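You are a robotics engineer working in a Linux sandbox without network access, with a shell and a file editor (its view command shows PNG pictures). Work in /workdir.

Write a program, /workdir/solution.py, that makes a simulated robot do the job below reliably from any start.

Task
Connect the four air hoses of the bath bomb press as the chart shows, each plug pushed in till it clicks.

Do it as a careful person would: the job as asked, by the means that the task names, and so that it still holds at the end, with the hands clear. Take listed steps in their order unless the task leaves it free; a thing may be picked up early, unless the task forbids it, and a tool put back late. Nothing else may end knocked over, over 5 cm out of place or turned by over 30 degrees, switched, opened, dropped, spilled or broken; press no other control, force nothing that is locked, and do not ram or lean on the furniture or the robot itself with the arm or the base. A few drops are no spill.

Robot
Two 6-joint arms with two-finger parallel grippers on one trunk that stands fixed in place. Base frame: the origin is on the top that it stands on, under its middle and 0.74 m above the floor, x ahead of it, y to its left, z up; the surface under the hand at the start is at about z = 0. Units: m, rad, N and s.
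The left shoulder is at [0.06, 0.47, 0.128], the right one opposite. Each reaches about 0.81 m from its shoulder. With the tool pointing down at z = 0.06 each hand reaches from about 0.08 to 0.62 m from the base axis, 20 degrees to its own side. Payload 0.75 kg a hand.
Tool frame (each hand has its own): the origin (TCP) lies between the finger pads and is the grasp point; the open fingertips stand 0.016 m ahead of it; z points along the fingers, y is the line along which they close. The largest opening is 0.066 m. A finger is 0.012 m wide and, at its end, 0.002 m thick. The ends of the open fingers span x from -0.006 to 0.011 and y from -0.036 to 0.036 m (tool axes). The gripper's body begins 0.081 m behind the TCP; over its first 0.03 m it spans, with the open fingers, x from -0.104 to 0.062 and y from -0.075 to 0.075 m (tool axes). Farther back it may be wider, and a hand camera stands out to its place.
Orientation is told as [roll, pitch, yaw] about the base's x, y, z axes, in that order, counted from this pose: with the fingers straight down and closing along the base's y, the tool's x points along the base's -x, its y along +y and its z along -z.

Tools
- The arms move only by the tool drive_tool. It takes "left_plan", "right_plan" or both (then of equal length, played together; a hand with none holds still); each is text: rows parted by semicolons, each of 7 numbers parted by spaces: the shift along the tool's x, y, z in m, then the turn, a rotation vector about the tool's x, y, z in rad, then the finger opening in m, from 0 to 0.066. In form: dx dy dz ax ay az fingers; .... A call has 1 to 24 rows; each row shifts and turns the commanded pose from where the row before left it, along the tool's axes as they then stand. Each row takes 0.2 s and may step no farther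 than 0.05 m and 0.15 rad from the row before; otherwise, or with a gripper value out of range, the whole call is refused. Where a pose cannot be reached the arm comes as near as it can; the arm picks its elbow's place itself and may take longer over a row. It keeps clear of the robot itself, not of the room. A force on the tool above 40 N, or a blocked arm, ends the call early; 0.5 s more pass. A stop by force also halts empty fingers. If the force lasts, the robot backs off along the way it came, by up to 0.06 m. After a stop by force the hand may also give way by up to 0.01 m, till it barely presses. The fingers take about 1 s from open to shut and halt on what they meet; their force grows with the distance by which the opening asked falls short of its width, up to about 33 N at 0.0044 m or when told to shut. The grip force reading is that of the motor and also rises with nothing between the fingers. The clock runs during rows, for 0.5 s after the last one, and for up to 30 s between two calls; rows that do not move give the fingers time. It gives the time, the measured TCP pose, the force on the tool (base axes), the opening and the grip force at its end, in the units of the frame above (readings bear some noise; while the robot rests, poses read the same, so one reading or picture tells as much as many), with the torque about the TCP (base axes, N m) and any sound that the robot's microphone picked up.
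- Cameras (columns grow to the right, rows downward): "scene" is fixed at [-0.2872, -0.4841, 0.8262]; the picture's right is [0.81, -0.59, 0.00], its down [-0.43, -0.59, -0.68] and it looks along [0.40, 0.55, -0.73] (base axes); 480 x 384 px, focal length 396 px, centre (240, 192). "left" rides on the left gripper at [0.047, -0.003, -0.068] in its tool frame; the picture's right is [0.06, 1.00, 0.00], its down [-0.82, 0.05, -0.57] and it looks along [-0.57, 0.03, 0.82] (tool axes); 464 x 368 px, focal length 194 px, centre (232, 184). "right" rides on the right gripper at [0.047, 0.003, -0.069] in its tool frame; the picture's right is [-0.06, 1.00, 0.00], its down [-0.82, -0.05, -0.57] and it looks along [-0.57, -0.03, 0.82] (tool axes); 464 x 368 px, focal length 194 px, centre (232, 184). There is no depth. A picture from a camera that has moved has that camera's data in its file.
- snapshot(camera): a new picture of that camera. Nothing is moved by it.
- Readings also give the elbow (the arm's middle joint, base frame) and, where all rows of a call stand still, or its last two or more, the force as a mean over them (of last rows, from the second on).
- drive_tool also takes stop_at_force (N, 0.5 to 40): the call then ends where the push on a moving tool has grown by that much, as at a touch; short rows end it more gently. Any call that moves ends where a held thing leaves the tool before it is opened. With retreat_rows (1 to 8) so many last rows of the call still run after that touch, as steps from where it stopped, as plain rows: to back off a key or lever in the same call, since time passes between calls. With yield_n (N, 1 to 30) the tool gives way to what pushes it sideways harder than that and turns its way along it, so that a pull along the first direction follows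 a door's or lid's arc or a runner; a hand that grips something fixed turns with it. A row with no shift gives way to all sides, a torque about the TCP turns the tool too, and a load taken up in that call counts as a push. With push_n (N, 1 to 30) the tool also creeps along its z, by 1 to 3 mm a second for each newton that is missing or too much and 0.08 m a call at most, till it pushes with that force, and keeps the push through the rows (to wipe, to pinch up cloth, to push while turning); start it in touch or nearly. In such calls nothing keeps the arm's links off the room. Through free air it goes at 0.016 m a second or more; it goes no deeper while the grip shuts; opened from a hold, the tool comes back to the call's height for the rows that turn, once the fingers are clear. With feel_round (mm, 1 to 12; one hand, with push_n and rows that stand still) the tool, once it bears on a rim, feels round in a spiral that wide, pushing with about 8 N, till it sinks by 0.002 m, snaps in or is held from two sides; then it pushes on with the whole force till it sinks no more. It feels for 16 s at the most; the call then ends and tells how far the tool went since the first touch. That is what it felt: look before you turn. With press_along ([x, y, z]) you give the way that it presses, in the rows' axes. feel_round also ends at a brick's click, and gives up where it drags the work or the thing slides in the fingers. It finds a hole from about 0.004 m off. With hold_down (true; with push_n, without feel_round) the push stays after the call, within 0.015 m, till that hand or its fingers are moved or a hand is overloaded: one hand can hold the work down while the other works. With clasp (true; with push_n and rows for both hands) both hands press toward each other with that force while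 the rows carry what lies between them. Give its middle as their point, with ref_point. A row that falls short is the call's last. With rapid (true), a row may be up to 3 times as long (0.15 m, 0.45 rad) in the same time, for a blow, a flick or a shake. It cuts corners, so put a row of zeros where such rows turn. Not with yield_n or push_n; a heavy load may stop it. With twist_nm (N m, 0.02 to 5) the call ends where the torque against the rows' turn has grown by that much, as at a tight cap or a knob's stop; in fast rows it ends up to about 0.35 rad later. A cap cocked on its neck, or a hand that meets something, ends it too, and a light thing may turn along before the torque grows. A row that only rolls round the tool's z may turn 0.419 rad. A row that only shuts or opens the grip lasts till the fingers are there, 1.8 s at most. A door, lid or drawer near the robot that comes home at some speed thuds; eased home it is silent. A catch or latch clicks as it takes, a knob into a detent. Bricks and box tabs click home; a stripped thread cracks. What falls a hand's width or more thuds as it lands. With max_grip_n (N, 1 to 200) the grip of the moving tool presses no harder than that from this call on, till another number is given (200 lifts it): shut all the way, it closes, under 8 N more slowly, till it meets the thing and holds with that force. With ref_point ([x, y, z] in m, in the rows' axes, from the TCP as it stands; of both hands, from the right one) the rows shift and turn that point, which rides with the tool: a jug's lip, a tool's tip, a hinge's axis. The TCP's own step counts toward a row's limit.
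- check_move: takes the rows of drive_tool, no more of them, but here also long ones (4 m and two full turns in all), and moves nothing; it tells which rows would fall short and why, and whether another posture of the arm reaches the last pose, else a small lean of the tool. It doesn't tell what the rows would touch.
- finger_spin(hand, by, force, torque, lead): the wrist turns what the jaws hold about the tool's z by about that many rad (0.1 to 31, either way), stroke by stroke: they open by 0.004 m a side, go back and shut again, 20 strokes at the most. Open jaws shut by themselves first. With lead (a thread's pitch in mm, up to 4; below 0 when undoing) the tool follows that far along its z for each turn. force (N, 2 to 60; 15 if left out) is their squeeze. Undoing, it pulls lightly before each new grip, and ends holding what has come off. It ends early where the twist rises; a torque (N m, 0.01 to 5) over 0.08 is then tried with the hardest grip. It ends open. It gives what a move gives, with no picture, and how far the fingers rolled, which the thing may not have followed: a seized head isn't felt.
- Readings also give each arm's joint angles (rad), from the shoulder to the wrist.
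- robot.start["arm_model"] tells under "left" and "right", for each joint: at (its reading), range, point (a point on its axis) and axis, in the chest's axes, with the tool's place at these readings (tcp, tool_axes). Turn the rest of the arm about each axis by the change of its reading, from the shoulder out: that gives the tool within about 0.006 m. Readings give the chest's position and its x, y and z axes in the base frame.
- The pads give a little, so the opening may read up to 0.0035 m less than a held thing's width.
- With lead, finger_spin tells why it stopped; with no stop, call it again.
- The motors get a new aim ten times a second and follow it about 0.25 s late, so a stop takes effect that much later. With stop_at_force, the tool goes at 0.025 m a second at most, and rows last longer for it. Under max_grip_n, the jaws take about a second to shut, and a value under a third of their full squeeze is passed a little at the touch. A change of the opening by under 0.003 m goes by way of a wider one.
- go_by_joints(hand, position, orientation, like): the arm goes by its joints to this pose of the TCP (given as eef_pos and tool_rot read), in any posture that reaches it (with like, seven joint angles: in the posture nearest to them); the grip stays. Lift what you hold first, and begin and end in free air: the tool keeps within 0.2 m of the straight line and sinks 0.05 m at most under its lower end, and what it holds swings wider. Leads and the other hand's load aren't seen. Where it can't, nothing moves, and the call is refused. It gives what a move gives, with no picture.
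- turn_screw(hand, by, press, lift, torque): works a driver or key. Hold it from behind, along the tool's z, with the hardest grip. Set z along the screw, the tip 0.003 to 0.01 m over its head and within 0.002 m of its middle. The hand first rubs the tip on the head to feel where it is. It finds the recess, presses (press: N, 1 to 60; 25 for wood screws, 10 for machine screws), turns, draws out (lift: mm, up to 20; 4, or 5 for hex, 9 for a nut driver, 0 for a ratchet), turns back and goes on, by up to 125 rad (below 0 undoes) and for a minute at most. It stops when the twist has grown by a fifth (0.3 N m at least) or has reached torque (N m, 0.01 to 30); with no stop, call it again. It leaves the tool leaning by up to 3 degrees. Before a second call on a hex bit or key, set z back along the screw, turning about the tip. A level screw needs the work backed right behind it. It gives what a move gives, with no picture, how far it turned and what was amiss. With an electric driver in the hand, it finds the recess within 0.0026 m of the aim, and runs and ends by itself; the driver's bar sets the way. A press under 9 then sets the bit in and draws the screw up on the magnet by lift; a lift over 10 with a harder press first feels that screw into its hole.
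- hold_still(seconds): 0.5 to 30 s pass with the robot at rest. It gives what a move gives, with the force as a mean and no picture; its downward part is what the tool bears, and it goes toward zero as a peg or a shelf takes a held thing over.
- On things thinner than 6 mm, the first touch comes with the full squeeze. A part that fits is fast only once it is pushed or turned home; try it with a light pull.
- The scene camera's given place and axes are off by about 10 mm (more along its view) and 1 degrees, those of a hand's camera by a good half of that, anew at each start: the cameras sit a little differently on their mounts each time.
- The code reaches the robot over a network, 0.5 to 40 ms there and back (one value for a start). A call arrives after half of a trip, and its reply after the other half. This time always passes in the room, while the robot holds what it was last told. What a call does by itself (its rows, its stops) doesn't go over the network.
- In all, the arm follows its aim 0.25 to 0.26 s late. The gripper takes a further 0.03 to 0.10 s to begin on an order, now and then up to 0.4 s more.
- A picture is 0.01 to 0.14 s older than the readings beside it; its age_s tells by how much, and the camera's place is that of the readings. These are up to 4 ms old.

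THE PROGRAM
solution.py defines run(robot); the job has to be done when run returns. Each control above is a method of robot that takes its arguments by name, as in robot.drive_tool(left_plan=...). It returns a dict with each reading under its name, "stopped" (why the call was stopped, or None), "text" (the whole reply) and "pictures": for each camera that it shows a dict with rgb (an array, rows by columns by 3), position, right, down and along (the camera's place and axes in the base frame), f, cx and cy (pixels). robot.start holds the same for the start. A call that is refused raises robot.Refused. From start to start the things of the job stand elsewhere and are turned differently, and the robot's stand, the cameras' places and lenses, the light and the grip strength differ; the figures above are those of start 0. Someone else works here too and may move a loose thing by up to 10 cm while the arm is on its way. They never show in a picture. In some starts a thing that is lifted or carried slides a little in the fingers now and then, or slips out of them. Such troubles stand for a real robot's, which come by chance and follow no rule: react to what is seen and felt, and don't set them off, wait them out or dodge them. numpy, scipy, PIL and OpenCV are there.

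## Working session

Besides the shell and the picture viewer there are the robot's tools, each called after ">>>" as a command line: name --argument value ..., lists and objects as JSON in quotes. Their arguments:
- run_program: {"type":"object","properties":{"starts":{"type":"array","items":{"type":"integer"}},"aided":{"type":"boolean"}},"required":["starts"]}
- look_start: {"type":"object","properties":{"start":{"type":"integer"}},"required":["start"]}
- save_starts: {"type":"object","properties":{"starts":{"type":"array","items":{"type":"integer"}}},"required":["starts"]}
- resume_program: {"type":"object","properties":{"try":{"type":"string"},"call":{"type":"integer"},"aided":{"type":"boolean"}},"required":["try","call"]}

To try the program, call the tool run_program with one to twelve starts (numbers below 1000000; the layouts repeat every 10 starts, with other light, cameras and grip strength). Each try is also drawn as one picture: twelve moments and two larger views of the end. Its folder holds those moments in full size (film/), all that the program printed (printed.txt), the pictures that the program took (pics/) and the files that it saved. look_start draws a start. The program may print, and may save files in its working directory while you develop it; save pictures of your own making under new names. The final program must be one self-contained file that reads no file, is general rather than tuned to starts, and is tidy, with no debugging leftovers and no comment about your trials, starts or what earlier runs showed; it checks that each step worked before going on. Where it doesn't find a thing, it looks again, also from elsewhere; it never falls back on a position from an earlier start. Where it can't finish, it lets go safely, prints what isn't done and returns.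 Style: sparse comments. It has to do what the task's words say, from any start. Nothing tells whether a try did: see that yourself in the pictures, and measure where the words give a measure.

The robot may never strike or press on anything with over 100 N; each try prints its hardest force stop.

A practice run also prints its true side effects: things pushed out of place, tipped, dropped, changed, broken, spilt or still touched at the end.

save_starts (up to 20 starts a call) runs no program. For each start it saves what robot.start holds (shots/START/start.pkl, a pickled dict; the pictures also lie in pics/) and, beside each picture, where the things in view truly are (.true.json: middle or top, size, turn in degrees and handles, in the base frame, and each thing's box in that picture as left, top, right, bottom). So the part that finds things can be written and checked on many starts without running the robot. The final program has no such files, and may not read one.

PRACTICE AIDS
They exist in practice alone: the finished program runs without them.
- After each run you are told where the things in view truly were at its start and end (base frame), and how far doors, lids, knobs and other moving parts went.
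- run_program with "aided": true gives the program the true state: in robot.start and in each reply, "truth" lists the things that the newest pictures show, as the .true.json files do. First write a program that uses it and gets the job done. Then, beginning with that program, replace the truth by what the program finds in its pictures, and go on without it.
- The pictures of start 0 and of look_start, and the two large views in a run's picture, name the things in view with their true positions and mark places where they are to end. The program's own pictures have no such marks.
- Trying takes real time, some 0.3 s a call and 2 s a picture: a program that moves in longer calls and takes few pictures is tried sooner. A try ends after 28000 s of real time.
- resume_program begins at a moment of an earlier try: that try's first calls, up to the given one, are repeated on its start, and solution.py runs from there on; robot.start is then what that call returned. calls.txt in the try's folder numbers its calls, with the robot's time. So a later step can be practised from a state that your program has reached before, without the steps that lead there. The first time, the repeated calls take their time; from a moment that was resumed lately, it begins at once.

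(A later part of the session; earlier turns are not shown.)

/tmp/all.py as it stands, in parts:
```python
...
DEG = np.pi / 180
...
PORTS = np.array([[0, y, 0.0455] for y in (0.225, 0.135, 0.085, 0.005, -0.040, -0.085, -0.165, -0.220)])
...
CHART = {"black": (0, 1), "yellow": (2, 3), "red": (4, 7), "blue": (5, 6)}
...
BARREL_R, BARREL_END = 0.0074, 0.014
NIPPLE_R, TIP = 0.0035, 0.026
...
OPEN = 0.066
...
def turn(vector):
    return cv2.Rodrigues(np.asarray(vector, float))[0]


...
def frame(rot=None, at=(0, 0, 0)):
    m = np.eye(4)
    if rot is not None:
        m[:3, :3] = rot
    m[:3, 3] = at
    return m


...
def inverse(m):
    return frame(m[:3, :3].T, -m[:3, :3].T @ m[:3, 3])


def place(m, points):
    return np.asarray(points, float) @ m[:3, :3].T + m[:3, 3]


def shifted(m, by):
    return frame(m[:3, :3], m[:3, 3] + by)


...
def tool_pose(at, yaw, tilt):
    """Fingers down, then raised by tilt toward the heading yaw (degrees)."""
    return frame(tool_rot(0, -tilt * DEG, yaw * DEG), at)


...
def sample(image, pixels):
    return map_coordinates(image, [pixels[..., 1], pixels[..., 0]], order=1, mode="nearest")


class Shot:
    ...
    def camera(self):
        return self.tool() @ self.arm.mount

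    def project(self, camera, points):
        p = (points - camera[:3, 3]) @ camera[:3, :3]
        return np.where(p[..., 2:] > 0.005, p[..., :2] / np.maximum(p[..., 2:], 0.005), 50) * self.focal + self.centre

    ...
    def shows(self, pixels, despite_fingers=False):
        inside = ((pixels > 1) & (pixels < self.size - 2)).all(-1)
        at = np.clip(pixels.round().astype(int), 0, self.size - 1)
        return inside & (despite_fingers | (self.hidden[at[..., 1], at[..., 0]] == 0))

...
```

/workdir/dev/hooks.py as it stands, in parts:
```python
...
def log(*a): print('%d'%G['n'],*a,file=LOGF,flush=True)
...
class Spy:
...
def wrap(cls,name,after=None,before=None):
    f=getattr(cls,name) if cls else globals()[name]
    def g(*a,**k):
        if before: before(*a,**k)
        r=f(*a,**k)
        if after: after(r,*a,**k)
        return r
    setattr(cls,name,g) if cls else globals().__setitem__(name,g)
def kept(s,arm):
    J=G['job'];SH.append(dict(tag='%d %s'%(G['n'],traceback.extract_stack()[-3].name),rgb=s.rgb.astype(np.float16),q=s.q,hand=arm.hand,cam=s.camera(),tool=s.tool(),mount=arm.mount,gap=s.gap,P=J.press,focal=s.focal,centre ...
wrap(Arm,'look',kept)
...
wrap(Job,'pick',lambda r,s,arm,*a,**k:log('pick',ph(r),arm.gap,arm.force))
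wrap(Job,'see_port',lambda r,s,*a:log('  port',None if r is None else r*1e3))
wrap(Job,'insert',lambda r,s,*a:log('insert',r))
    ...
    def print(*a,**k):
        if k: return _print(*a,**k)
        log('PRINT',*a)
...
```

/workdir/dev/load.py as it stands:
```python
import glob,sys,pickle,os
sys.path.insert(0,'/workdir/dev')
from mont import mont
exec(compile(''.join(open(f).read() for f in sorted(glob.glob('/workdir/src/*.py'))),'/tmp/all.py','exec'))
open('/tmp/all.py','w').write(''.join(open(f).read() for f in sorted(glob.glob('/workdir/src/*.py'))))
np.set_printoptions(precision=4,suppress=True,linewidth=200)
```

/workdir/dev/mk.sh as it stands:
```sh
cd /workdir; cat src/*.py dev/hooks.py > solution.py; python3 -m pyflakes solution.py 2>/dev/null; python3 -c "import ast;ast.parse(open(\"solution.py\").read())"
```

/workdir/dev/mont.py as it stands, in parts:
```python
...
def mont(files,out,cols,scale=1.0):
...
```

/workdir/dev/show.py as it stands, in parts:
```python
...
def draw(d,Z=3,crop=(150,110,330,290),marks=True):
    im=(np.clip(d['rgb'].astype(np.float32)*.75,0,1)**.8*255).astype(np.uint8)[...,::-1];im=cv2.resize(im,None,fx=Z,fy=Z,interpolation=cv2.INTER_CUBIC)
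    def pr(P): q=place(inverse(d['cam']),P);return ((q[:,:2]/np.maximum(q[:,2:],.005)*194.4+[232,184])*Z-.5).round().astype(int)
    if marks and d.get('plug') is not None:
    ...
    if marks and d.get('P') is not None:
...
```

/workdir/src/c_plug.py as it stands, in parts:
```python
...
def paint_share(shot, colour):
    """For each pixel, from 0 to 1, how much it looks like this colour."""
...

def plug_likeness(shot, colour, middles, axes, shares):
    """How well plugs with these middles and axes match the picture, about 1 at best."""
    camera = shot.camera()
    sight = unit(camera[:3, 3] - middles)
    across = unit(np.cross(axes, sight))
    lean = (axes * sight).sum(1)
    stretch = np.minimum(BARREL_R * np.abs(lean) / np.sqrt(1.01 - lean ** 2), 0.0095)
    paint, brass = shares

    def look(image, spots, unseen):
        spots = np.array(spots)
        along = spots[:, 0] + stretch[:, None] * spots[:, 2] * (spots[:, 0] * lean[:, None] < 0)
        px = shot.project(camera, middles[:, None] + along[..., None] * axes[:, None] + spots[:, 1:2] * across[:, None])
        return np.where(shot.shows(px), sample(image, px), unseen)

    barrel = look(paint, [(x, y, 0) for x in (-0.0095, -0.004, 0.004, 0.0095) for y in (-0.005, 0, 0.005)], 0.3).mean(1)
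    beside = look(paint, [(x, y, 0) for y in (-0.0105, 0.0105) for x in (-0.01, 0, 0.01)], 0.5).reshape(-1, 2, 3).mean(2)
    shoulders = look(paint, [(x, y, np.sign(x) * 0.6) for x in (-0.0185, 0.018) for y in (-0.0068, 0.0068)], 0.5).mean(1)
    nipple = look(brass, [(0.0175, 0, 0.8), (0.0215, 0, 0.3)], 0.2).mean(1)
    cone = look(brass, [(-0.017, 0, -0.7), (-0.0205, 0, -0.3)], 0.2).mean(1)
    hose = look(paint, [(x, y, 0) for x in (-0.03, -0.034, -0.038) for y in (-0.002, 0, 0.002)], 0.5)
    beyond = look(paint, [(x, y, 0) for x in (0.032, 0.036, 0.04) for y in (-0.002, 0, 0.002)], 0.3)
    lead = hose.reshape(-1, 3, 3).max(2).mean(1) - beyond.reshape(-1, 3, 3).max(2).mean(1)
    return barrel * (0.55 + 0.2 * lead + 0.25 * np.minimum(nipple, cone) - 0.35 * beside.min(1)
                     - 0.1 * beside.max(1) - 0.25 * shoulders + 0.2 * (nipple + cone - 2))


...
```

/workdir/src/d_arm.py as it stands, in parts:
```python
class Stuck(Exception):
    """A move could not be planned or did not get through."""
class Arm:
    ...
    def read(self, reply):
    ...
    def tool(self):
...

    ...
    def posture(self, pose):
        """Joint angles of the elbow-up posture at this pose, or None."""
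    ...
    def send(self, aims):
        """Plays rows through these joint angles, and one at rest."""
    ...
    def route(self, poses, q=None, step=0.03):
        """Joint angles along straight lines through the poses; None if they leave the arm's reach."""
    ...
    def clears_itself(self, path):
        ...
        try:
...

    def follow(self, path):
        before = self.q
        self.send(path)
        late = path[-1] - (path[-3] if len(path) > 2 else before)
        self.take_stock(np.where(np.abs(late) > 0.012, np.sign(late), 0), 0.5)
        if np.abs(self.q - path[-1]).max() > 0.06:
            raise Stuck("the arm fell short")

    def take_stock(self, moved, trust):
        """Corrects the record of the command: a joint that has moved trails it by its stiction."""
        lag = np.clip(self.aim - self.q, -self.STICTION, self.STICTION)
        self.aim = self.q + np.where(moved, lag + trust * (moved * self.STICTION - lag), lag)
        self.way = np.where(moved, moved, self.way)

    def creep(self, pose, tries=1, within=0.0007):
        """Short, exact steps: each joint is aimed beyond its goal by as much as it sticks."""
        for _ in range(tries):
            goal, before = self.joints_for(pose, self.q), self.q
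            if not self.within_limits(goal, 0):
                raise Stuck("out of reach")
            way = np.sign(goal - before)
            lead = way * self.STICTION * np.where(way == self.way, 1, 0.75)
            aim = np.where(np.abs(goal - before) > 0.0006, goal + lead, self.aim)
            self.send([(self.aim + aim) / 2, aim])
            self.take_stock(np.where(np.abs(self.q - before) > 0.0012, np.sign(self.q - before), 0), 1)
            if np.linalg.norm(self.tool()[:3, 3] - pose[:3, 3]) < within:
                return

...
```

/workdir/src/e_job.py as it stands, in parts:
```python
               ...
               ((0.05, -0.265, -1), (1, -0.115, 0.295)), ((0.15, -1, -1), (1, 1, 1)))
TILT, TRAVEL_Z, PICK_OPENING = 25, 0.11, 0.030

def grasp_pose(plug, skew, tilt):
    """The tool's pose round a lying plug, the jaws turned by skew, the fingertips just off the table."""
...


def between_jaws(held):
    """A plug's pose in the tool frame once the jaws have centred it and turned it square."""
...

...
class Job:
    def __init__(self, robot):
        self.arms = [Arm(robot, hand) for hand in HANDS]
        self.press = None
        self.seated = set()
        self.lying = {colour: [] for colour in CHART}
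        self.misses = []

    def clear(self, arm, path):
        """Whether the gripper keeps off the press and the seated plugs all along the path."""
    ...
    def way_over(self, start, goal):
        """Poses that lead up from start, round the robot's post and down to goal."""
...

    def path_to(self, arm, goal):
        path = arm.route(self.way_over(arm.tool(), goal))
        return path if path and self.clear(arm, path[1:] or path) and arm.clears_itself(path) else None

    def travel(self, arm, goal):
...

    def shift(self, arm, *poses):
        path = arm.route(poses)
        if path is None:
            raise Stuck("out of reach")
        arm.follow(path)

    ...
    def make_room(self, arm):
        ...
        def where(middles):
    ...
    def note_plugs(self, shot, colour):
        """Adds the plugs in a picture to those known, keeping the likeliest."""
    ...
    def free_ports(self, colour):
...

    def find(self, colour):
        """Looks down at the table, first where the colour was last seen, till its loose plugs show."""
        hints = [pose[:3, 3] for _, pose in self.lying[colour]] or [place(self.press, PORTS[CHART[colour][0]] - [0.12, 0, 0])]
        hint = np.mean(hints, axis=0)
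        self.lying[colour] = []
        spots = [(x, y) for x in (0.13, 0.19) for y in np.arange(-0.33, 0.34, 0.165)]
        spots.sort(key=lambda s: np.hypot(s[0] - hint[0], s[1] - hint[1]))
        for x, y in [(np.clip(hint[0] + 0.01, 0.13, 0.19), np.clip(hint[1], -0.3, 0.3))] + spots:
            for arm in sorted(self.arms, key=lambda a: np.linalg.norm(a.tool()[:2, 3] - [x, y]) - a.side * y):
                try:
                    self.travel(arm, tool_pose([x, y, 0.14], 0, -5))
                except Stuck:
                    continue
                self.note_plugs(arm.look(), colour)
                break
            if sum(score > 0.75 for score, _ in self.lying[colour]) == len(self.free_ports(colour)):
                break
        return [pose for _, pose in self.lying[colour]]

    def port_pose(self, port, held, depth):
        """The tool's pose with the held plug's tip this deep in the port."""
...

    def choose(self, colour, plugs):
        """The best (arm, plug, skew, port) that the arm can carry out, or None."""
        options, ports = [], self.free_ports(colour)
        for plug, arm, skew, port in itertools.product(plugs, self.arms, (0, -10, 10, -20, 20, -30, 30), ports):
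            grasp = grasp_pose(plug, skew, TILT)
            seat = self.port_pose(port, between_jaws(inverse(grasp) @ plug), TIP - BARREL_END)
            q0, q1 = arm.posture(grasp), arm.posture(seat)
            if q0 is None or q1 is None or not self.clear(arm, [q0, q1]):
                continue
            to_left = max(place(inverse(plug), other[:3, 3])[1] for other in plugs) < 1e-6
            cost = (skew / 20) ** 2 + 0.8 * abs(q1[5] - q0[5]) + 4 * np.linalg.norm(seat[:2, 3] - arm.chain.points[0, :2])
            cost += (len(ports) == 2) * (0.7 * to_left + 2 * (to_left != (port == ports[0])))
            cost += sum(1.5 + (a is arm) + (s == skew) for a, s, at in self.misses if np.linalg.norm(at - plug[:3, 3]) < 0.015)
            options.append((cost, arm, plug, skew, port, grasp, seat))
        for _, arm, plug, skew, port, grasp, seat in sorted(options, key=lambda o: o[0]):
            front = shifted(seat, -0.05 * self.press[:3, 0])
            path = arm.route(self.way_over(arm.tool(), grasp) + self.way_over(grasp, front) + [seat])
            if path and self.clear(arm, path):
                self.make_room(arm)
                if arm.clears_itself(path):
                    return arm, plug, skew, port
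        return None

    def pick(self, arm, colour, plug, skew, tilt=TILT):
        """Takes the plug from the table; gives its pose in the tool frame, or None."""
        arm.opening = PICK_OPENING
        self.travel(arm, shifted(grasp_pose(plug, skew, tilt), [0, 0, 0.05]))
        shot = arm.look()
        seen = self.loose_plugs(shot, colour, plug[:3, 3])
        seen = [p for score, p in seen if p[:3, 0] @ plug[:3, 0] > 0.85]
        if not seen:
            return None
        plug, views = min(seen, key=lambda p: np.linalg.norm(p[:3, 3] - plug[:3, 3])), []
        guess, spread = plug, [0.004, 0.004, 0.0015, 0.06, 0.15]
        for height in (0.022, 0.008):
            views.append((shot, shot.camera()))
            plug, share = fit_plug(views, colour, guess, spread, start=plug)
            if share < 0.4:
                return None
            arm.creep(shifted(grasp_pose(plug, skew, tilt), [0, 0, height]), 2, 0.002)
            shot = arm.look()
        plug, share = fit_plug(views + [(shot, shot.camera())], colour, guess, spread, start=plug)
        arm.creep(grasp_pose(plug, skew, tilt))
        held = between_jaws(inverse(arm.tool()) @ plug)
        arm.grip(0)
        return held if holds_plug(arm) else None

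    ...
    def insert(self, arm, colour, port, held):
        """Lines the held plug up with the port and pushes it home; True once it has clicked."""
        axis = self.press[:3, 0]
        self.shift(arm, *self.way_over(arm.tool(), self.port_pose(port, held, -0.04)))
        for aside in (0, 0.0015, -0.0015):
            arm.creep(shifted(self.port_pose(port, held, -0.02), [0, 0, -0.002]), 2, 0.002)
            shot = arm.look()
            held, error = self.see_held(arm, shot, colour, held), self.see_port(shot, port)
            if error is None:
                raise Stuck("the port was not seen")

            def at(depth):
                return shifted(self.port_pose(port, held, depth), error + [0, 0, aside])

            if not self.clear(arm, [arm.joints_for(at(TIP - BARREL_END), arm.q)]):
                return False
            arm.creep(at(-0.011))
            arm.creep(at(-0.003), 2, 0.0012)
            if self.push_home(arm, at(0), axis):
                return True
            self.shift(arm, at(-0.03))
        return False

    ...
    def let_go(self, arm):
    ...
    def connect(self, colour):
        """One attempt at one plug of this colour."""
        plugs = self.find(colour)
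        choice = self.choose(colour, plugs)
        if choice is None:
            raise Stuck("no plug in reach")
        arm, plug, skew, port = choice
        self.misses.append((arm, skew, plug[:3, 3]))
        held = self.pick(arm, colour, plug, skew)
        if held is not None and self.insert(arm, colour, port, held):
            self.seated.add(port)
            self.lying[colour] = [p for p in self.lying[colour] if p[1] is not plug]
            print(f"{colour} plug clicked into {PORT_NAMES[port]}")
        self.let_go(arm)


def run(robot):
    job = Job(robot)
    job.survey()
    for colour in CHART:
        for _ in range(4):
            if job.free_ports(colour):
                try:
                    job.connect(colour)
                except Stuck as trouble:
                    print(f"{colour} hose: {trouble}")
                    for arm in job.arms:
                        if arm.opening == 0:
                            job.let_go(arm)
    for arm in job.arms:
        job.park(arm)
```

```bash
cd /workdir; python3 - <<'E'
s=open('src/d_arm.py').read()
s=s.replace("lag = np.clip(self.aim - self.q, -self.STICTION, self.STICTION)\n        self.aim = self.q + np.where(moved, lag + trust * (moved * self.STICTION - lag), lag)",
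"lag = np.clip(self.aim - self.q, -2 * self.STICTION, 2 * self.STICTION)\n        self.aim = self.q + np.where(moved, (lag + moved * self.STICTION) / 2, lag)")
s=s.replace("def take_stock(self, moved, trust):","def take_stock(self, moved):").replace("np.sign(late), 0), 0.5)","np.sign(late), 0))").replace("np.sign(self.q - before), 0), 1)","np.sign(self.q - before), 0))")
s=s.replace("> 0.0012, np.sign","> 0.003, np.sign")
s=s.replace("""            aim = np.where(np.abs(goal - before) > 0.0006, goal + lead, self.aim)
            self.send([(self.aim + aim) / 2, aim])""","""            aim = goal + lead
            aim = np.where(way * (aim - self.aim) > 0, aim, self.aim + goal - before)
            aim = np.where(np.abs(goal - before) > 0.001, aim, self.aim)
            self.send([(self.aim + aim) / 2, aim, aim])""")
open('src/d_arm.py','w').write(s)

s=open('src/e_job.py').read()
a=s.index("    def choose(self");b=s.index("    def pick(self")
s=s[:a]+'''    def can_stand(self, arm, pose):
        q = arm.posture(pose)
        return q if q is not None and self.clear(arm, [q]) else None

    def grudge(self, arm, plug, skew):
        """Cost of trying again what has failed at this place."""
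        return sum(1.5 + (a is arm) + (s == skew) for a, s, at in self.tried if np.linalg.norm(at - plug[:3, 3]) < 0.015)

    def options(self, colour, plug, skews=(0, -10, 10, -20, 20, -30, 30)):
        """Ways to take this plug straight to a port: (cost, arm, skew, port, grasp, seat)."""
        found = []
        for arm, skew in itertools.product(self.arms, skews):
            grasp = grasp_pose(plug, skew, TILT)
            q0 = self.can_stand(arm, grasp)
            for port in self.free_ports(colour) if q0 is not None else ():
                seat = self.port_pose(port, between_jaws(inverse(grasp) @ plug), TIP - BARREL_END)
                q1 = self.can_stand(arm, seat)
                if q1 is not None:
                    reach = np.linalg.norm(seat[:2, 3] - arm.chain.points[0, :2])
                    cost = (skew / 20) ** 2 + 0.8 * abs(q1[5] - q0[5]) + 4 * reach + self.grudge(arm, plug, skew)
                    found.append((cost, arm, skew, port, grasp, seat))
        return found

    def feasible(self, arm, *stops):
        poses = [p for a, b in zip((arm.tool(),) + stops, stops) for p in self.way_over(a, b)]
        path = arm.route(poses)
        if not path or not self.clear(arm, path):
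            return False
        self.make_room(arm)
        return arm.clears_itself(path)

    def choose(self, colour, plugs):
        """The best (arm, plug, skew, port) that can be carried out, or None."""
        each, ranked = [self.options(colour, plug) for plug in plugs], []
        for k, plug in enumerate(plugs):
            for cost, arm, skew, port, grasp, seat in each[k]:
                if len(plugs) == 2:
                    on_left = place(inverse(plug), plugs[1 - k][:3, 3])[1] < 0
                    cost += 0.7 * on_left + 2 * (on_left != (port == CHART[colour][0]))
                    cost += 4 * all(other[3] == port for other in each[1 - k])
                ranked.append((cost, arm, plug, skew, port, grasp, seat))
        for _, arm, plug, skew, port, grasp, seat in sorted(ranked, key=lambda o: o[0]):
            if self.feasible(arm, grasp, shifted(seat, -0.05 * self.press[:3, 0])):
                return arm, plug, skew, port
        return None

    def free_spots(self, colour, shot):
        """Clear places on the table from which a plug can be taken to its port: (cost, pose), best first."""
        busy, spots = clutter(shot), []
        patch = np.array(list(itertools.product(np.arange(-0.028, 0.029, 0.004), np.arange(-0.02, 0.021, 0.004), [0])))
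        ports = place(self.press, PORTS[self.free_ports(colour)])
        for x, y, yaw in itertools.product((-0.08, -0.115, -0.15), np.arange(-0.3, 0.3, 0.04), np.arange(-90, 91, 45) * DEG):
            spot = self.press @ frame(turn([0, 0, yaw]), [x, y, BARREL_R])
            px = shot.project(shot.camera(), place(spot, patch))
            cost = 15 * np.where(shot.shows(px), sample(busy, px), 0.2).mean() + 0.5 * abs(yaw)
            cost += 6 * np.linalg.norm(ports - spot[:3, 3], axis=1).min()
            if spot[0, 3] > 0.12 and cost < 6 and self.options(colour, spot, (0,)):
                spots.append((cost, spot))
        return sorted(spots, key=lambda s: s[0])

    def lay_aside(self, colour, plugs):
        """Moves a plug that can't go straight to a port to where it can."""
        goal = place(self.press, PORTS[self.free_ports(colour)].mean(0))
        spots = self.free_spots(colour, self.look_down(0.15, np.clip(goal[1], -0.05, 0.2)))
        takes = []
        for plug, arm, skew, flip, tilt in itertools.product(plugs, self.arms, (0, -15, 15, -30, 30), (0, 180), (TILT, 5)):
            grasp = grasp_pose(plug, skew + flip, tilt)
            q0 = self.can_stand(arm, grasp)
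            if q0 is not None:
                cost = (skew / 20) ** 2 + flip / 180 + (tilt != TILT) + self.grudge(arm, plug, skew + flip)
                takes.append((cost, arm, plug, skew, flip, tilt, grasp))
        for _, arm, plug, skew, flip, tilt, grasp in sorted(takes, key=lambda t: t[0]):
            ends = (shifted(grasp_pose(spot, flip, tilt), [0, 0, 0.002]) for _, spot in spots)
            ends = list(itertools.islice((end for end in ends if self.can_stand(arm, end) is not None), 4))
            end = next((end for end in ends if self.feasible(arm, grasp, end)), None) if ends and self.feasible(arm, grasp) else None
            if end is not None:
                self.tried.append((arm, skew + flip, plug[:3, 3]))
                if self.pick(arm, colour, plug, skew + flip, tilt) is not None:
                    self.shift(arm, *self.way_over(arm.tool(), shifted(end, [0, 0, 0.012])))
                    arm.creep(end)
                    self.lying[colour] = [(1, end)]
                return self.let_go(arm)
        raise Stuck("no plug is within reach")

'''+s[b:]
s=s.replace("self.misses","self.tried")
a=s.index("            for arm in sorted(self.arms, key=lambda a: np.linalg.norm(a.tool()");b=s.index("            if sum(score > 0.75")
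s=s[:a]+"            self.note_plugs(self.look_down(x, y), colour)\n"+s[b:]
s=s.replace('''    def find(self, colour):''','''    def look_down(self, x, y):
        """A picture of the table round this place, by whichever hand gets there more easily."""
        for back in (0, 0.03):
            goal = tool_pose([x - back, y, 0.14 + back], 0, -5)
            for arm in sorted(self.arms, key=lambda a: np.linalg.norm(a.tool()[:2, 3] - [x, y]) - a.side * y):
                if self.feasible(arm, goal):
                    arm.opening = OPEN
                    self.shift(arm, *self.way_over(arm.tool(), goal))
                    return arm.look()
        raise Stuck("no view of the table")

    def find(self, colour):''')
a=s.index("    def path_to(self");b=s.index("    def shift(self")
s=s[:a]+s[b:]
s=s.replace("        self.travel(arm, shifted(grasp_pose(plug, skew, tilt), [0, 0, 0.05]))","        self.shift(arm, *self.way_over(arm.tool(), shifted(grasp_pose(plug, skew, tilt), [0, 0, 0.05])))")
s=s.replace('''            raise Stuck("no plug in reach")
''','''            return self.lay_aside(colour, plugs)
''')
s=s.replace("arm.creep(at(-0.003), 2, 0.0012)","arm.creep(at(-0.003), 5, 0.0013)")
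s=s.replace("range(4):\n            if job.free","range(6):\n            if job.free")
s=s.replace("TILT, TRAVEL_Z, PICK_OPENING = 25, 0.11, 0.030","TILT, TRAVEL_Z, PICK_OPENING = 25, 0.10, 0.030")
open('src/e_job.py','w').write(s)
s=open('src/c_plug.py').read()
s=s.replace('''def plug_likeness(''','''def clutter(shot):
    """For each pixel, from 0 to 1, how much it looks like a hose or a plug rather than bare table."""
    dark = np.clip((0.6 - shot.rgb.max(2)) / 0.12, 0, 1)
    return np.max([dark] + [paint_share(shot, colour) for colour in ("red", "blue", "yellow")], axis=0)


def plug_likeness(''')
open('src/c_plug.py','w').write(s)
s=open('dev/hooks.py').read()
s=s.replace("wrap(Job,'see_port'","wrap(Job,'lay_aside',None,lambda *a:log('LAY ASIDE'))\nwrap(Job,'see_port'")
s=s.replace("traceback.extract_stack()[-3].name),rgb","traceback.extract_stack()[-3].name[:9]),rgb")
open('dev/hooks.py','w').write(s)
E
bash dev/mk.sh
cat > dev/sum.py <<'E'
import sys,glob,re
for d in sorted(glob.glob(f'/workdir/runs/{sys.argv[1]}_*'),key=lambda d:int(d.split('start')[1])):
    o=''
    for l in open(d+'/log.txt'):
        n,_,t=l.strip().partition(' ');t=t.strip()
        if t.startswith('find'): o+=' | %s %s'%(n,t.split()[2][:3])
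        elif t.startswith('choose'):
            m=re.match(r"choose \('(\w)\w+', '\((\S+) (\S+) \S+ y(\S+) .*', (.*), (.*)\)",t)
            o+=' %s(%.0f,%.0f,%s)s%s>%s'%(m[1].upper(),float(m[2]),float(m[3]),m[4],m[5],m[6]) if m else ' none'
        elif t.startswith('pick None'): o+=' PICKFAIL('+t.split()[2]+')'
        elif t.startswith('pushed False'): o+=' PUSHFAIL'
        elif t.startswith('insert'): o+=' ok' if 'True' in t else ' INSFAIL'
        elif t.startswith(('STOPPED','LAY')) or (t.startswith('PRINT') and 'clicked' not in t) or (t.startswith('HEARD') and 'snap' not in t) or 'Error' in t: o+=' ['+t[:90]+']'
    print(d.split('/')[-1],o,'\n')
E
```

```text
(no output)
```

>>> run_program --starts '[0,1,2,3,4,5]' --aided true

```text
start 0: the program ran to its end; ended at 405 s after 349 calls; force stops 0; side effects: none; picture: runs/015_start0/film.png
truly, at the start (base frame, m): black air hose middle [0.102, -0.077, 0.005]; black hose plug middle [0.078, 0.042, 0.007], turned 1.0 degrees; black hose plug middle [0.119, 0.042, 0.007], turned 0.0 degrees; yellow air hose middle [0.154, -0.113, 0.004]; yellow hose plug middle [0.157, 0.005, 0.007], turned -8.0 degrees; yellow hose plug middle [0.196, -0.002, 0.007], turned -8.0 degrees; red air hose middle [0.119, -0.015, 0.004]; red hose plug middle [0.11, 0.134, 0.007], turned -2.0 degrees; red hose plug middle [0.15, 0.132, 0.007], turned -2.0 degrees; blue air hose middle [0.155, -0.278, 0.003]; blue hose plug middle [0.055, -0.313, 0.008], turned 102.0 degrees; blue hose plug middle [0.049, -0.272, 0.007], turned 98.0 degrees; bath bomb press middle [0.355, 0.013, 0.144], turned -89.0 degrees; kitchen roll middle [0.384, 0.44, 0.115], turned 110.0 degrees
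truly, at the end (base frame, m): black air hose middle [0.178, 0.135, 0.023]; black hose plug middle [0.25, 0.236, 0.045], turned -88.0 degrees; black hose plug middle [0.252, 0.146, 0.045], turned -88.0 degrees; yellow air hose middle [0.171, 0.002, 0.024]; yellow hose plug middle [0.253, 0.096, 0.045], turned -88.0 degrees; yellow hose plug middle [0.255, 0.017, 0.045], turned -81.0 degrees; red air hose middle [0.166, -0.095, 0.018]; red hose plug middle [0.256, -0.028, 0.045], turned -90.0 degrees; red hose plug middle [0.259, -0.208, 0.045], turned -90.0 degrees; blue air hose middle [0.159, -0.125, 0.022]; blue hose plug middle [0.257, -0.073, 0.045], turned -90.0 degrees; blue hose plug middle [0.257, -0.153, 0.045], turned -90.0 degrees; kitchen roll middle [0.384, 0.44, 0.115], turned 110.0 degrees; box lid middle [0.394, 0.59, 0.057], turned -95.0 degrees; gift box middle [0.394, 0.59, 0.029], turned -95.0 degrees; box lid middle [0.284, 0.72, 0.057], turned -86.0 degrees
seated 8 cpu 19

start 1: the program ran to its end; ended at 136 s after 108 calls; force stops 0; side effects: none; picture: runs/015_start1/film.png
truly, at the start (base frame, m): black air hose middle [0.225, 0.006, 0.003]; black hose plug middle [0.183, 0.12, 0.007], turned 10.0 degrees; black hose plug middle [0.225, 0.125, 0.007], turned 9.0 degrees; yellow air hose middle [0.17, -0.077, 0.003]; yellow hose plug middle [0.151, 0.042, 0.007], turned 1.0 degrees; yellow hose plug middle [0.171, 0.035, 0.007], turned 13.0 degrees; red air hose middle [0.104, -0.199, 0.005]; red hose plug middle [0.062, -0.056, 0.007], turned 11.0 degrees; red hose plug middle [0.102, -0.049, 0.007], turned 11.0 degrees; blue air hose middle [0.163, -0.266, 0.014]; blue hose plug middle [0.066, -0.299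, 0.007], turned 91.0 degrees; blue hose plug middle [0.066, -0.26, 0.008], turned 88.0 degrees; bath bomb press middle [0.398, 0.017, 0.144], turned -90.0 degrees; kitchen roll middle [0.434, 0.44, 0.115], turned 110.0 degrees
truly, at the end (base frame, m): black air hose middle [0.189, 0.172, 0.021]; black hose plug middle [0.298, 0.242, 0.045], turned -91.0 degrees; black hose plug middle [0.297, 0.152, 0.045], turned -92.0 degrees; yellow air hose middle [0.164, -0.07, 0.003]; yellow hose plug middle [0.151, 0.042, 0.008], turned 1.0 degrees; yellow hose plug middle [0.168, 0.051, 0.007], turned 1.0 degrees; red air hose middle [0.104, -0.199, 0.005]; red hose plug middle [0.062, -0.056, 0.007], turned 11.0 degrees; red hose plug middle [0.102, -0.049, 0.007], turned 11.0 degrees; blue air hose middle [0.163, -0.266, 0.014]; blue hose plug middle [0.066, -0.299, 0.007], turned 91.0 degrees; blue hose plug middle [0.066, -0.26, 0.008], turned 88.0 degrees; bath bomb press middle [0.398, 0.017, 0.144], turned -90.0 degrees
CRASH
seated 2 cpu 12

start 2: the program ran to its end; ended at 364 s after 409 calls; force stops 0; side effects: none; picture: runs/015_start2/film.png
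truly, at the start (base frame, m): black air hose middle [0.211, -0.057, 0.003]; black hose plug middle [0.145, 0.042, 0.007], turned 26.0 degrees; black hose plug middle [0.181, 0.06, 0.007], turned 26.0 degrees; yellow air hose middle [0.192, -0.133, 0.005]; yellow hose plug middle [0.199, -0.016, 0.007], turned -8.0 degrees; yellow hose plug middle [0.241, -0.024, 0.007], turned -8.0 degrees; red air hose middle [0.035, -0.191, 0.003]; red hose plug middle [0.07, -0.047, 0.007], turned -19.0 degrees; red hose plug middle [0.108, -0.06, 0.007], turned -19.0 degrees; blue air hose middle [0.195, -0.323, 0.003]; blue hose plug middle [0.094, -0.354, 0.007], turned 99.0 degrees; blue hose plug middle [0.089, -0.312, 0.007], turned 97.0 degrees; bath bomb press middle [0.38, 0.011, 0.144], turned -88.0 degrees; kitchen roll middle [0.434, 0.39, 0.115], turned 110.0 degrees
truly, at the end (base frame, m): black air hose middle [0.179, 0.146, 0.017]; black hose plug middle [0.272, 0.233, 0.045], turned -88.0 degrees; black hose plug middle [0.276, 0.143, 0.045], turned -88.0 degrees; yellow air hose middle [0.166, 0.044, 0.022]; yellow hose plug middle [0.278, 0.093, 0.045], turned -88.0 degrees; yellow hose plug middle [0.281, 0.013, 0.045], turned -88.0 degrees; red air hose middle [0.147, -0.128, 0.015]; red hose plug middle [0.282, -0.032, 0.045], turned -88.0 degrees; red hose plug middle [0.287, -0.212, 0.045], turned -90.0 degrees; blue air hose middle [0.211, -0.262, 0.015]; blue hose plug middle [0.091, -0.357, 0.008], turned 122.0 degrees; blue hose plug middle [0.286, -0.157, 0.045], turned -89.0 degrees; kitchen roll middle [0.434, 0.39, 0.115], turned 110.0 degrees; box lid middle [0.444, 0.54, 0.057], turned -95.0 degrees; gift box middle [0.444, 0.54, 0.029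], turned -95.0 degrees
seated 7 cpu 43

start 3: the program ran to its end; ended at 370 s after 293 calls; force stops 0; side effects: none; picture: runs/015_start3/film.png
truly, at the start (base frame, m): black air hose middle [0.207, 0.107, 0.003]; black hose plug middle [0.162, 0.221, 0.007], turned 11.0 degrees; black hose plug middle [0.202, 0.226, 0.007], turned 12.0 degrees; yellow air hose middle [0.222, -0.08, 0.007]; yellow hose plug middle [0.177, 0.033, 0.008], turned 20.0 degrees; yellow hose plug middle [0.219, 0.034, 0.009], turned 1.0 degrees; red air hose middle [0.159, 0.028, 0.003]; red hose plug middle [0.072, 0.148, 0.007], turned 32.0 degrees; red hose plug middle [0.106, 0.169, 0.007], turned 32.0 degrees; blue air hose middle [0.183, -0.297, 0.003]; blue hose plug middle [0.082, -0.266, 0.007], turned 64.0 degrees; blue hose plug middle [0.102, -0.228, 0.007], turned 63.0 degrees; bath bomb press middle [0.379, 0.07, 0.144], turned -86.0 degrees; kitchen roll middle [0.434, 0.49, 0.115], turned 110.0 degrees
truly, at the end (base frame, m): black air hose middle [0.183, 0.184, 0.018]; black hose plug middle [0.262, 0.287, 0.045], turned -85.0 degrees; black hose plug middle [0.269, 0.197, 0.045], turned -85.0 degrees; yellow air hose middle [0.228, 0.099, 0.029]; yellow hose plug middle [0.272, 0.147, 0.045], turned -85.0 degrees; yellow hose plug middle [0.279, 0.067, 0.045], turned -84.0 degrees; red air hose middle [0.212, -0.074, 0.019]; red hose plug middle [0.283, 0.023, 0.045], turned -89.0 degrees; red hose plug middle [0.296, -0.157, 0.045], turned -91.0 degrees; blue air hose middle [0.194, -0.084, 0.022]; blue hose plug middle [0.286, -0.022, 0.045], turned -86.0 degrees; blue hose plug middle [0.292, -0.102, 0.045], turned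 -86.0 degrees; kitchen roll middle [0.434, 0.49, 0.115], turned 110.0 degrees; bath bomb press middle [0.379, 0.07, 0.144], turned -86.0 degrees; box lid middle [0.444, 0.64, 0.057], turned -95.0 degrees; gift box middle [0.444, 0.64, 0.029], turned -95.0 degrees
seated 8 cpu 16

start 4: the program ran to its end; ended at 368 s after 412 calls; force stops 0; side effects: none; picture: runs/015_start4/film.png
truly, at the start (base frame, m): black air hose middle [0.165, -0.017, 0.003]; black hose plug middle [0.176, 0.103, 0.007], turned -13.0 degrees; black hose plug middle [0.215, 0.093, 0.007], turned -14.0 degrees; yellow air hose middle [0.203, -0.132, 0.003]; yellow hose plug middle [0.201, -0.015, 0.008], turned 1.0 degrees; yellow hose plug middle [0.238, -0.019, 0.007], turned -7.0 degrees; red air hose middle [0.085, -0.204, 0.003]; red hose plug middle [0.064, -0.056, 0.007], turned 1.0 degrees; red hose plug middle [0.104, -0.055, 0.007], turned 1.0 degrees; blue air hose middle [0.184, -0.337, 0.004]; blue hose plug middle [0.079, -0.356, 0.007], turned 90.0 degrees; blue hose plug middle [0.081, -0.307, 0.008], turned 85.0 degrees; bath bomb press middle [0.407, -0.022, 0.144], turned -94.0 degrees; kitchen roll middle [0.434, 0.39, 0.115], turned 110.0 degrees
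truly, at the end (base frame, m): black air hose middle [0.205, 0.156, 0.022]; black hose plug middle [0.321, 0.209, 0.045], turned -94.0 degrees; black hose plug middle [0.314, 0.119, 0.045], turned -94.0 degrees; yellow air hose middle [0.2, 0.017, 0.022]; yellow hose plug middle [0.313, 0.069, 0.045], turned -94.0 degrees; yellow hose plug middle [0.308, -0.011, 0.045], turned -94.0 degrees; red air hose middle [0.213, -0.15, 0.034]; red hose plug middle [0.305, -0.056, 0.045], turned -93.0 degrees; red hose plug middle [0.293, -0.235, 0.045], turned -98.0 degrees; blue air hose middle [0.211, -0.279, 0.013]; blue hose plug middle [0.077, -0.362, 0.008], turned 117.0 degrees; blue hose plug middle [0.297, -0.181, 0.046], turned -96.0 degrees; kitchen roll middle [0.434, 0.39, 0.115], turned 110.0 degrees; box lid middle [0.444, 0.54, 0.057], turned -95.0 degrees; gift box middle [0.444, 0.54, 0.029], turned -95.0 degrees; bath bomb press middle [0.407, -0.022, 0.144], turned -94.0 degrees
seated 7 cpu 47

start 5: the program ran to its end; ended at 343 s after 292 calls; force stops 0; side effects: none; picture: runs/015_start5/film.png
truly, at the start (base frame, m): black air hose middle [0.11, 0.0, 0.003]; black hose plug middle [0.152, 0.114, 0.007], turned -29.0 degrees; black hose plug middle [0.186, 0.094, 0.007], turned -29.0 degrees; yellow air hose middle [0.242, -0.235, 0.004]; yellow hose plug middle [0.207, -0.122, 0.007], turned 9.0 degrees; yellow hose plug middle [0.247, -0.116, 0.007], turned 9.0 degrees; red air hose middle [0.061, -0.227, 0.003]; red hose plug middle [0.059, -0.079, 0.011], turned 0.0 degrees; red hose plug middle [0.102, -0.082, 0.008], turned -7.0 degrees; blue air hose middle [0.189, -0.301, 0.004]; blue hose plug middle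 [0.093, -0.349, 0.007], turned 108.0 degrees; blue hose plug middle [0.088, -0.318, 0.007], turned 115.0 degrees; bath bomb press middle [0.387, -0.033, 0.144], turned -89.0 degrees; kitchen roll middle [0.434, 0.39, 0.115], turned 110.0 degrees
truly, at the end (base frame, m): black air hose middle [0.169, 0.131, 0.021]; black hose plug middle [0.281, 0.189, 0.045], turned -88.0 degrees; black hose plug middle [0.284, 0.1, 0.045], turned -88.0 degrees; yellow air hose middle [0.19, -0.027, 0.018]; yellow hose plug middle [0.285, 0.05, 0.045], turned -87.0 degrees; yellow hose plug middle [0.287, -0.03, 0.045], turned -90.0 degrees; red air hose middle [0.15, -0.174, 0.02]; red hose plug middle [0.287, -0.075, 0.045], turned -89.0 degrees; red hose plug middle [0.293, -0.255, 0.045], turned -89.0 degrees; blue air hose middle [0.216, -0.139, 0.025]; blue hose plug middle [0.289, -0.12, 0.045], turned -97.0 degrees; blue hose plug middle [0.291, -0.2, 0.046], turned -100.0 degrees; kitchen roll middle [0.434, 0.39, 0.115], turned 110.0 degrees; box lid middle [0.444, 0.54, 0.057], turned -95.0 degrees; gift box middle [0.444, 0.54, 0.029], turned -95.0 degrees; bath bomb press middle [0.387, -0.033, 0.144], turned -89.0 degrees
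seated 8 cpu 17
```

```bash
cd /workdir; python3 dev/sum.py 015
```

```text
015_start0  | 34 bla L(117,36,90)s-20>1 ok | 71 bla L(68,48,135)s30>0 ok | 108 yel L(194,-8,75)s0>3 ok | 140 yel L(156,12,60)s0>2 ok | 173 red R(144,124,90)s0>7 ok | 211 red R(106,134,82)s0>4 ok | 276 blu R(48,-276,-173)s0>6 ok | 317 blu R(50,-318,-165)s10>5 ok 

015_start1  | 35 bla L(222,123,98)s0>1 ok | 64 bla L(171,150,82)s0>0 ok | 96 yel L(162,50,90)s0>3 PICKFAIL(0.0) [PRINT yellow hose: out of reach] [PRINT yellow hose: out of reach] [PRINT yellow hose: no view of the table] [PRINT yellow hose: no view of the table] [PRINT yellow hose: no view of the table] [PRINT yellow hose: no view of the table] [PRINT red hose: out of reach] [PRINT red hose: out of reach] [PRINT red hose: out of reach] [PRINT red hose: out of reach] [PRINT red hose: out of reach] [PRINT red hose: out of reach] [PRINT blue hose: out of reach] [PRINT blue hose: out of reach] [PRINT blue hose: out of reach] [PRINT blue hose: out of reach] [PRINT blue hose: out of reach] [PRINT blue hose: out of reach] 

015_start2  | 35 bla L(188,60,112)s-20>1 ok | 68 bla L(144,46,90)s-10>0 ok | 96 yel L(224,45,98)s0>3 ok | 130 yel L(154,87,90)s0>2 ok | 162 red R(110,-60,68)s-10>7 ok | 194 red R(72,-46,68)s30>4 ok | 234 blu R(93,-309,-173)s0>6 ok | 266 blu none [LAY ASIDE] [PRINT blue hose: no plug is within reach] | 295 blu none [LAY ASIDE] [PRINT blue hose: no plug is within reach] | 324 blu none [LAY ASIDE] [PRINT blue hose: no plug is within reach] | 353 blu none [LAY ASIDE] [PRINT blue hose: no plug is within reach] | 382 blu none [LAY ASIDE] [PRINT blue hose: no plug is within reach] 

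015_start3  | 35 bla L(201,226,98)s0>1 ok | 67 bla L(159,224,82)s0>0 ok | 100 yel L(171,36,98)s-10>2 ok | 131 yel L(164,123,105)s-20>3 ok | 162 red R(104,168,120)s0>7 ok | 197 red R(69,148,120)s0>4 ok | 230 blu R(104,-226,150)s0>6 ok | 262 blu R(72,-267,-165)s0>5 ok 

015_start4  | 35 bla L(218,94,75)s0>1 ok | 66 bla L(177,106,68)s0>0 ok | 99 yel R(243,-20,82)s-10>3 ok | 132 yel L(195,2,75)s0>2 ok | 164 red R(106,-57,90)s-10>7 ok | 194 red R(66,-58,90)s-10>4 ok | 224 blu R(104,-200,128)s0>6 ok | 254 blu none [LAY ASIDE] [PRINT blue hose: no plug is within reach] | 286 blu none [LAY ASIDE] [PRINT blue hose: no plug is within reach] | 318 blu none [LAY ASIDE] [PRINT blue hose: no plug is within reach] | 350 blu none [LAY ASIDE] [PRINT blue hose: no plug is within reach] | 382 blu none [LAY ASIDE] [PRINT blue hose: no plug is within reach] 

015_start5  | 35 bla L(178,93,60)s0>1 ok | 69 bla L(144,118,45)s0>0 ok | 104 yel R(242,-120,98)s0>3 ok | 136 yel R(196,-123,90)s-10>2 ok | 172 red R(94,-86,82)s-10>7 ok | 207 red R(56,-82,82)s-10>4 ok | 236 blu R(124,-256,-98)s20>5 ok | 264 blu R(88,-230,-105)s-10>6 ok 
```

```bash
cd /workdir; awk '$1>=96 && $1<=110' runs/015_start1/log.txt | cut -c1-200 | head -14; tail -8 runs/015_start1/log.txt | cut -c1-150; awk '$1>=226 && $1<=236 || $1>=262 && $1<=290' runs/015_start2/log.txt | cut -c1-200 | grep -v "creep\|bear"; python3 - <<'E'
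import pickle,sys
sys.argv=['','']
exec(open('/workdir/dev/show.py').read().split("if __name__")[0])
A=pickle.load(open('/workdir/runs/015_start1/shots.pkl','rb'));B=pickle.load(open('/workdir/runs/015_start2/shots.pkl','rb'));C=pickle.load(open('/workdir/runs/015_start4/shots.pkl','rb'))
mont([draw(d,1,(0,0,464,368)) for d in A[-4:]+[B[13],B[-2],C[13],C[-2]]],'/workdir/dev/a.png',4)
E
```

```text
96 find #24 yellow ['0.90(162.0 49.5 7.4 y90 p0.0)', '0.87(145.5 40.5 7.4 y90 p0.0)'] [(151, 43, 7, 92, 90), (165, 51, 7, 92, 90)]
97 choose ('left', '(162.0 49.5 7.4 y90 p0.0)', 0, 3)
99   fit #25 (160.6 51.5 5.4 y92 p2.6) 0.98 [(151, 43, 7, 92, 90), (165, 51, 7, 92, 90)]
101     creep [-0.   0.5 -0.9  0.3  0.1  0.2] [-2.1 10.8  0.3]
102   fit #26 (160.7 50.8 6.7 y92 p-0.7) 0.92 [(151, 43, 7, 92, 90), (165, 51, 7, 92, 90)]
104     creep [-0.8 -0.9  5.4 -0.6 -0.  -0. ] [ 0.8 -5.2 14.5]
105   fit #27 (160.9 50.8 6.9 y92 p-2.9) 0.75 [(150, 42, 7, 92, 90), (166, 51, 8, 92, 90)]
106     creep [-0.9 -0.8 12.9 -0.8 -0.1 -0.3] [-1.3  0.5 28.6]
107 pick None 0.0 [ 0.3  2.3 28.1]
108 PRINT yellow hose: out of reach
108 PRINT yellow hose: out of reach
108 PRINT yellow hose: no view of the table
108 PRINT yellow hose: no view of the table
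108 PRINT yellow hose: no view of the table
    ~~~~~~~~^^^^^
  File "solution.py", line 767, in park
    self.shift(arm, frame(here[:3, :3], [np.clip(here[0, 3], 0.14, 0.2), here[1, 3], max(here[2, 3], 0.15)]), home)
    ~~~~~~~~~~^^^^^^^^^^^^^^^^^^^^^^^^^^^^^^^^^^^^^^^^^^^^^^^^^^^^^^^^^^^^^^^^^^^^^^^^^^^^^^^^^^^^^^^^^^^^^^^^^^^^^
  File "solution.py", line 761, in shift
    raise Stuck("out of reach")
<run_path>.Stuck: out of reach

226 HEARD snap
229   pushed True
229 insert True
229 PRINT red plug clicked into valve A
234 find #44 blue ['1.00(93.0 -309.0 7.4 y-173 p0.0)', '1.00(99.0 -352.5 7.4 y-173 p0.0)'] [(94, -354, 7, -171, 90), (89, -312, 7, -173, 90)]
235 choose ('right', '(93.0 -309.0 7.4 y-173 p0.0)', 0, 6)
266 find #49 blue ['1.00(94.5 -355.5 7.4 y-150 p0.0)'] [(91, -357, 8, -148, 90), (286, -157, 45, 1, 90)]
267   short right 24 (row 11: the arm would meet the robot's body; short by 0.004 m and 0.262 rad; another posture of the arm reaches the last pose)
268   short right 24 (row 11: the arm would meet the robot's body; short by 0.006 m and 0.297 rad; another posture of the arm reaches the last pose)
269   short right 14 (row 11: the arm would meet the robot's body; short by 0.002 m and 0.105 rad; another posture of the arm reaches the last pose)
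270   short right 14 (row 10: the arm would meet the robot's body; short by 0.007 m and 0.297 rad; another posture of the arm reaches the last pose)
271   short right 14 (row 10: the arm would meet the robot's body; short by 0.007 m and 0.279 rad; another posture of the arm reaches the last pose)
271 choose None
271 LAY ASIDE
275   short right 24 (row 21: the arm would meet the robot's body; short by 0.003 m and 0.052 rad; no clear posture reaches the last pose from here)
276   short right  24 (row 21: the arm would meet the robot's body; short by 0.01 m and 0.105 rad; no clear posture reaches the last pose from here)
277   short right 24 (row 23: the arm would meet the robot's body; short by 0.026 m and 0.035 rad; no clear posture reaches the last pose from here)
278   short right 24 (row 23: the arm would meet the robot's body; short by 0.054 m and 0.017 rad; no clear posture reaches the last pose from here)
279   short right 14 (row 11: the arm would meet the robot's body; short by 0.011 m and 0.035 rad; no clear posture reaches the last pose from here)
280   short right 24 (row 22: the arm would meet the robot's body; short by 0.008 m and 0.087 rad; no clear posture reaches the last pose from here)
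281   short right 14 (row 11: the arm would meet the robot's body; short by 0.007 m and 0.017 rad; no clear posture reaches the last pose from here)
282   short right , 24 (row 23: the arm would meet the robot's body; short by 0.026 m and 0.0 rad; no clear posture reaches the last pose from here)
283   short right 14 (row 11: the arm would meet the robot's body; short by 0.007 m and 0.017 rad; no clear posture reaches the last pose from here)
284   short right 14 (row 11: the arm would meet the robot's body; short by 0.006 m and 0.017 rad; no clear posture reaches the last pose from here)
285   short right 24 (row 21: the arm would meet the robot's body; short by 0.011 m and 0.105 rad; no clear posture reaches the last pose from here)
286   short right , 14 (row 11: the arm would meet the robot's body; short by 0.006 m and 0.0 rad; no clear posture reaches the last pose from here)
287   short right 14 (row 11: the arm would meet the robot's body; short by 0.005 m and 0.017 rad; no clear posture reaches the last pose from here)
288   short right 24 (row 22: the arm would meet the robot's body; short by 0.013 m and 0.122 rad; no clear posture reaches the last pose from here)
289   short right 14 (row 11: the arm would meet the robot's body; short by 0.007 m and 0.017 rad; no clear posture reaches the last pose from here)
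290   short right no clear posture reaches the last pose from here; it does with the tool turned by [-0.506, -0.157, 0.017] rad about the base axes)
```

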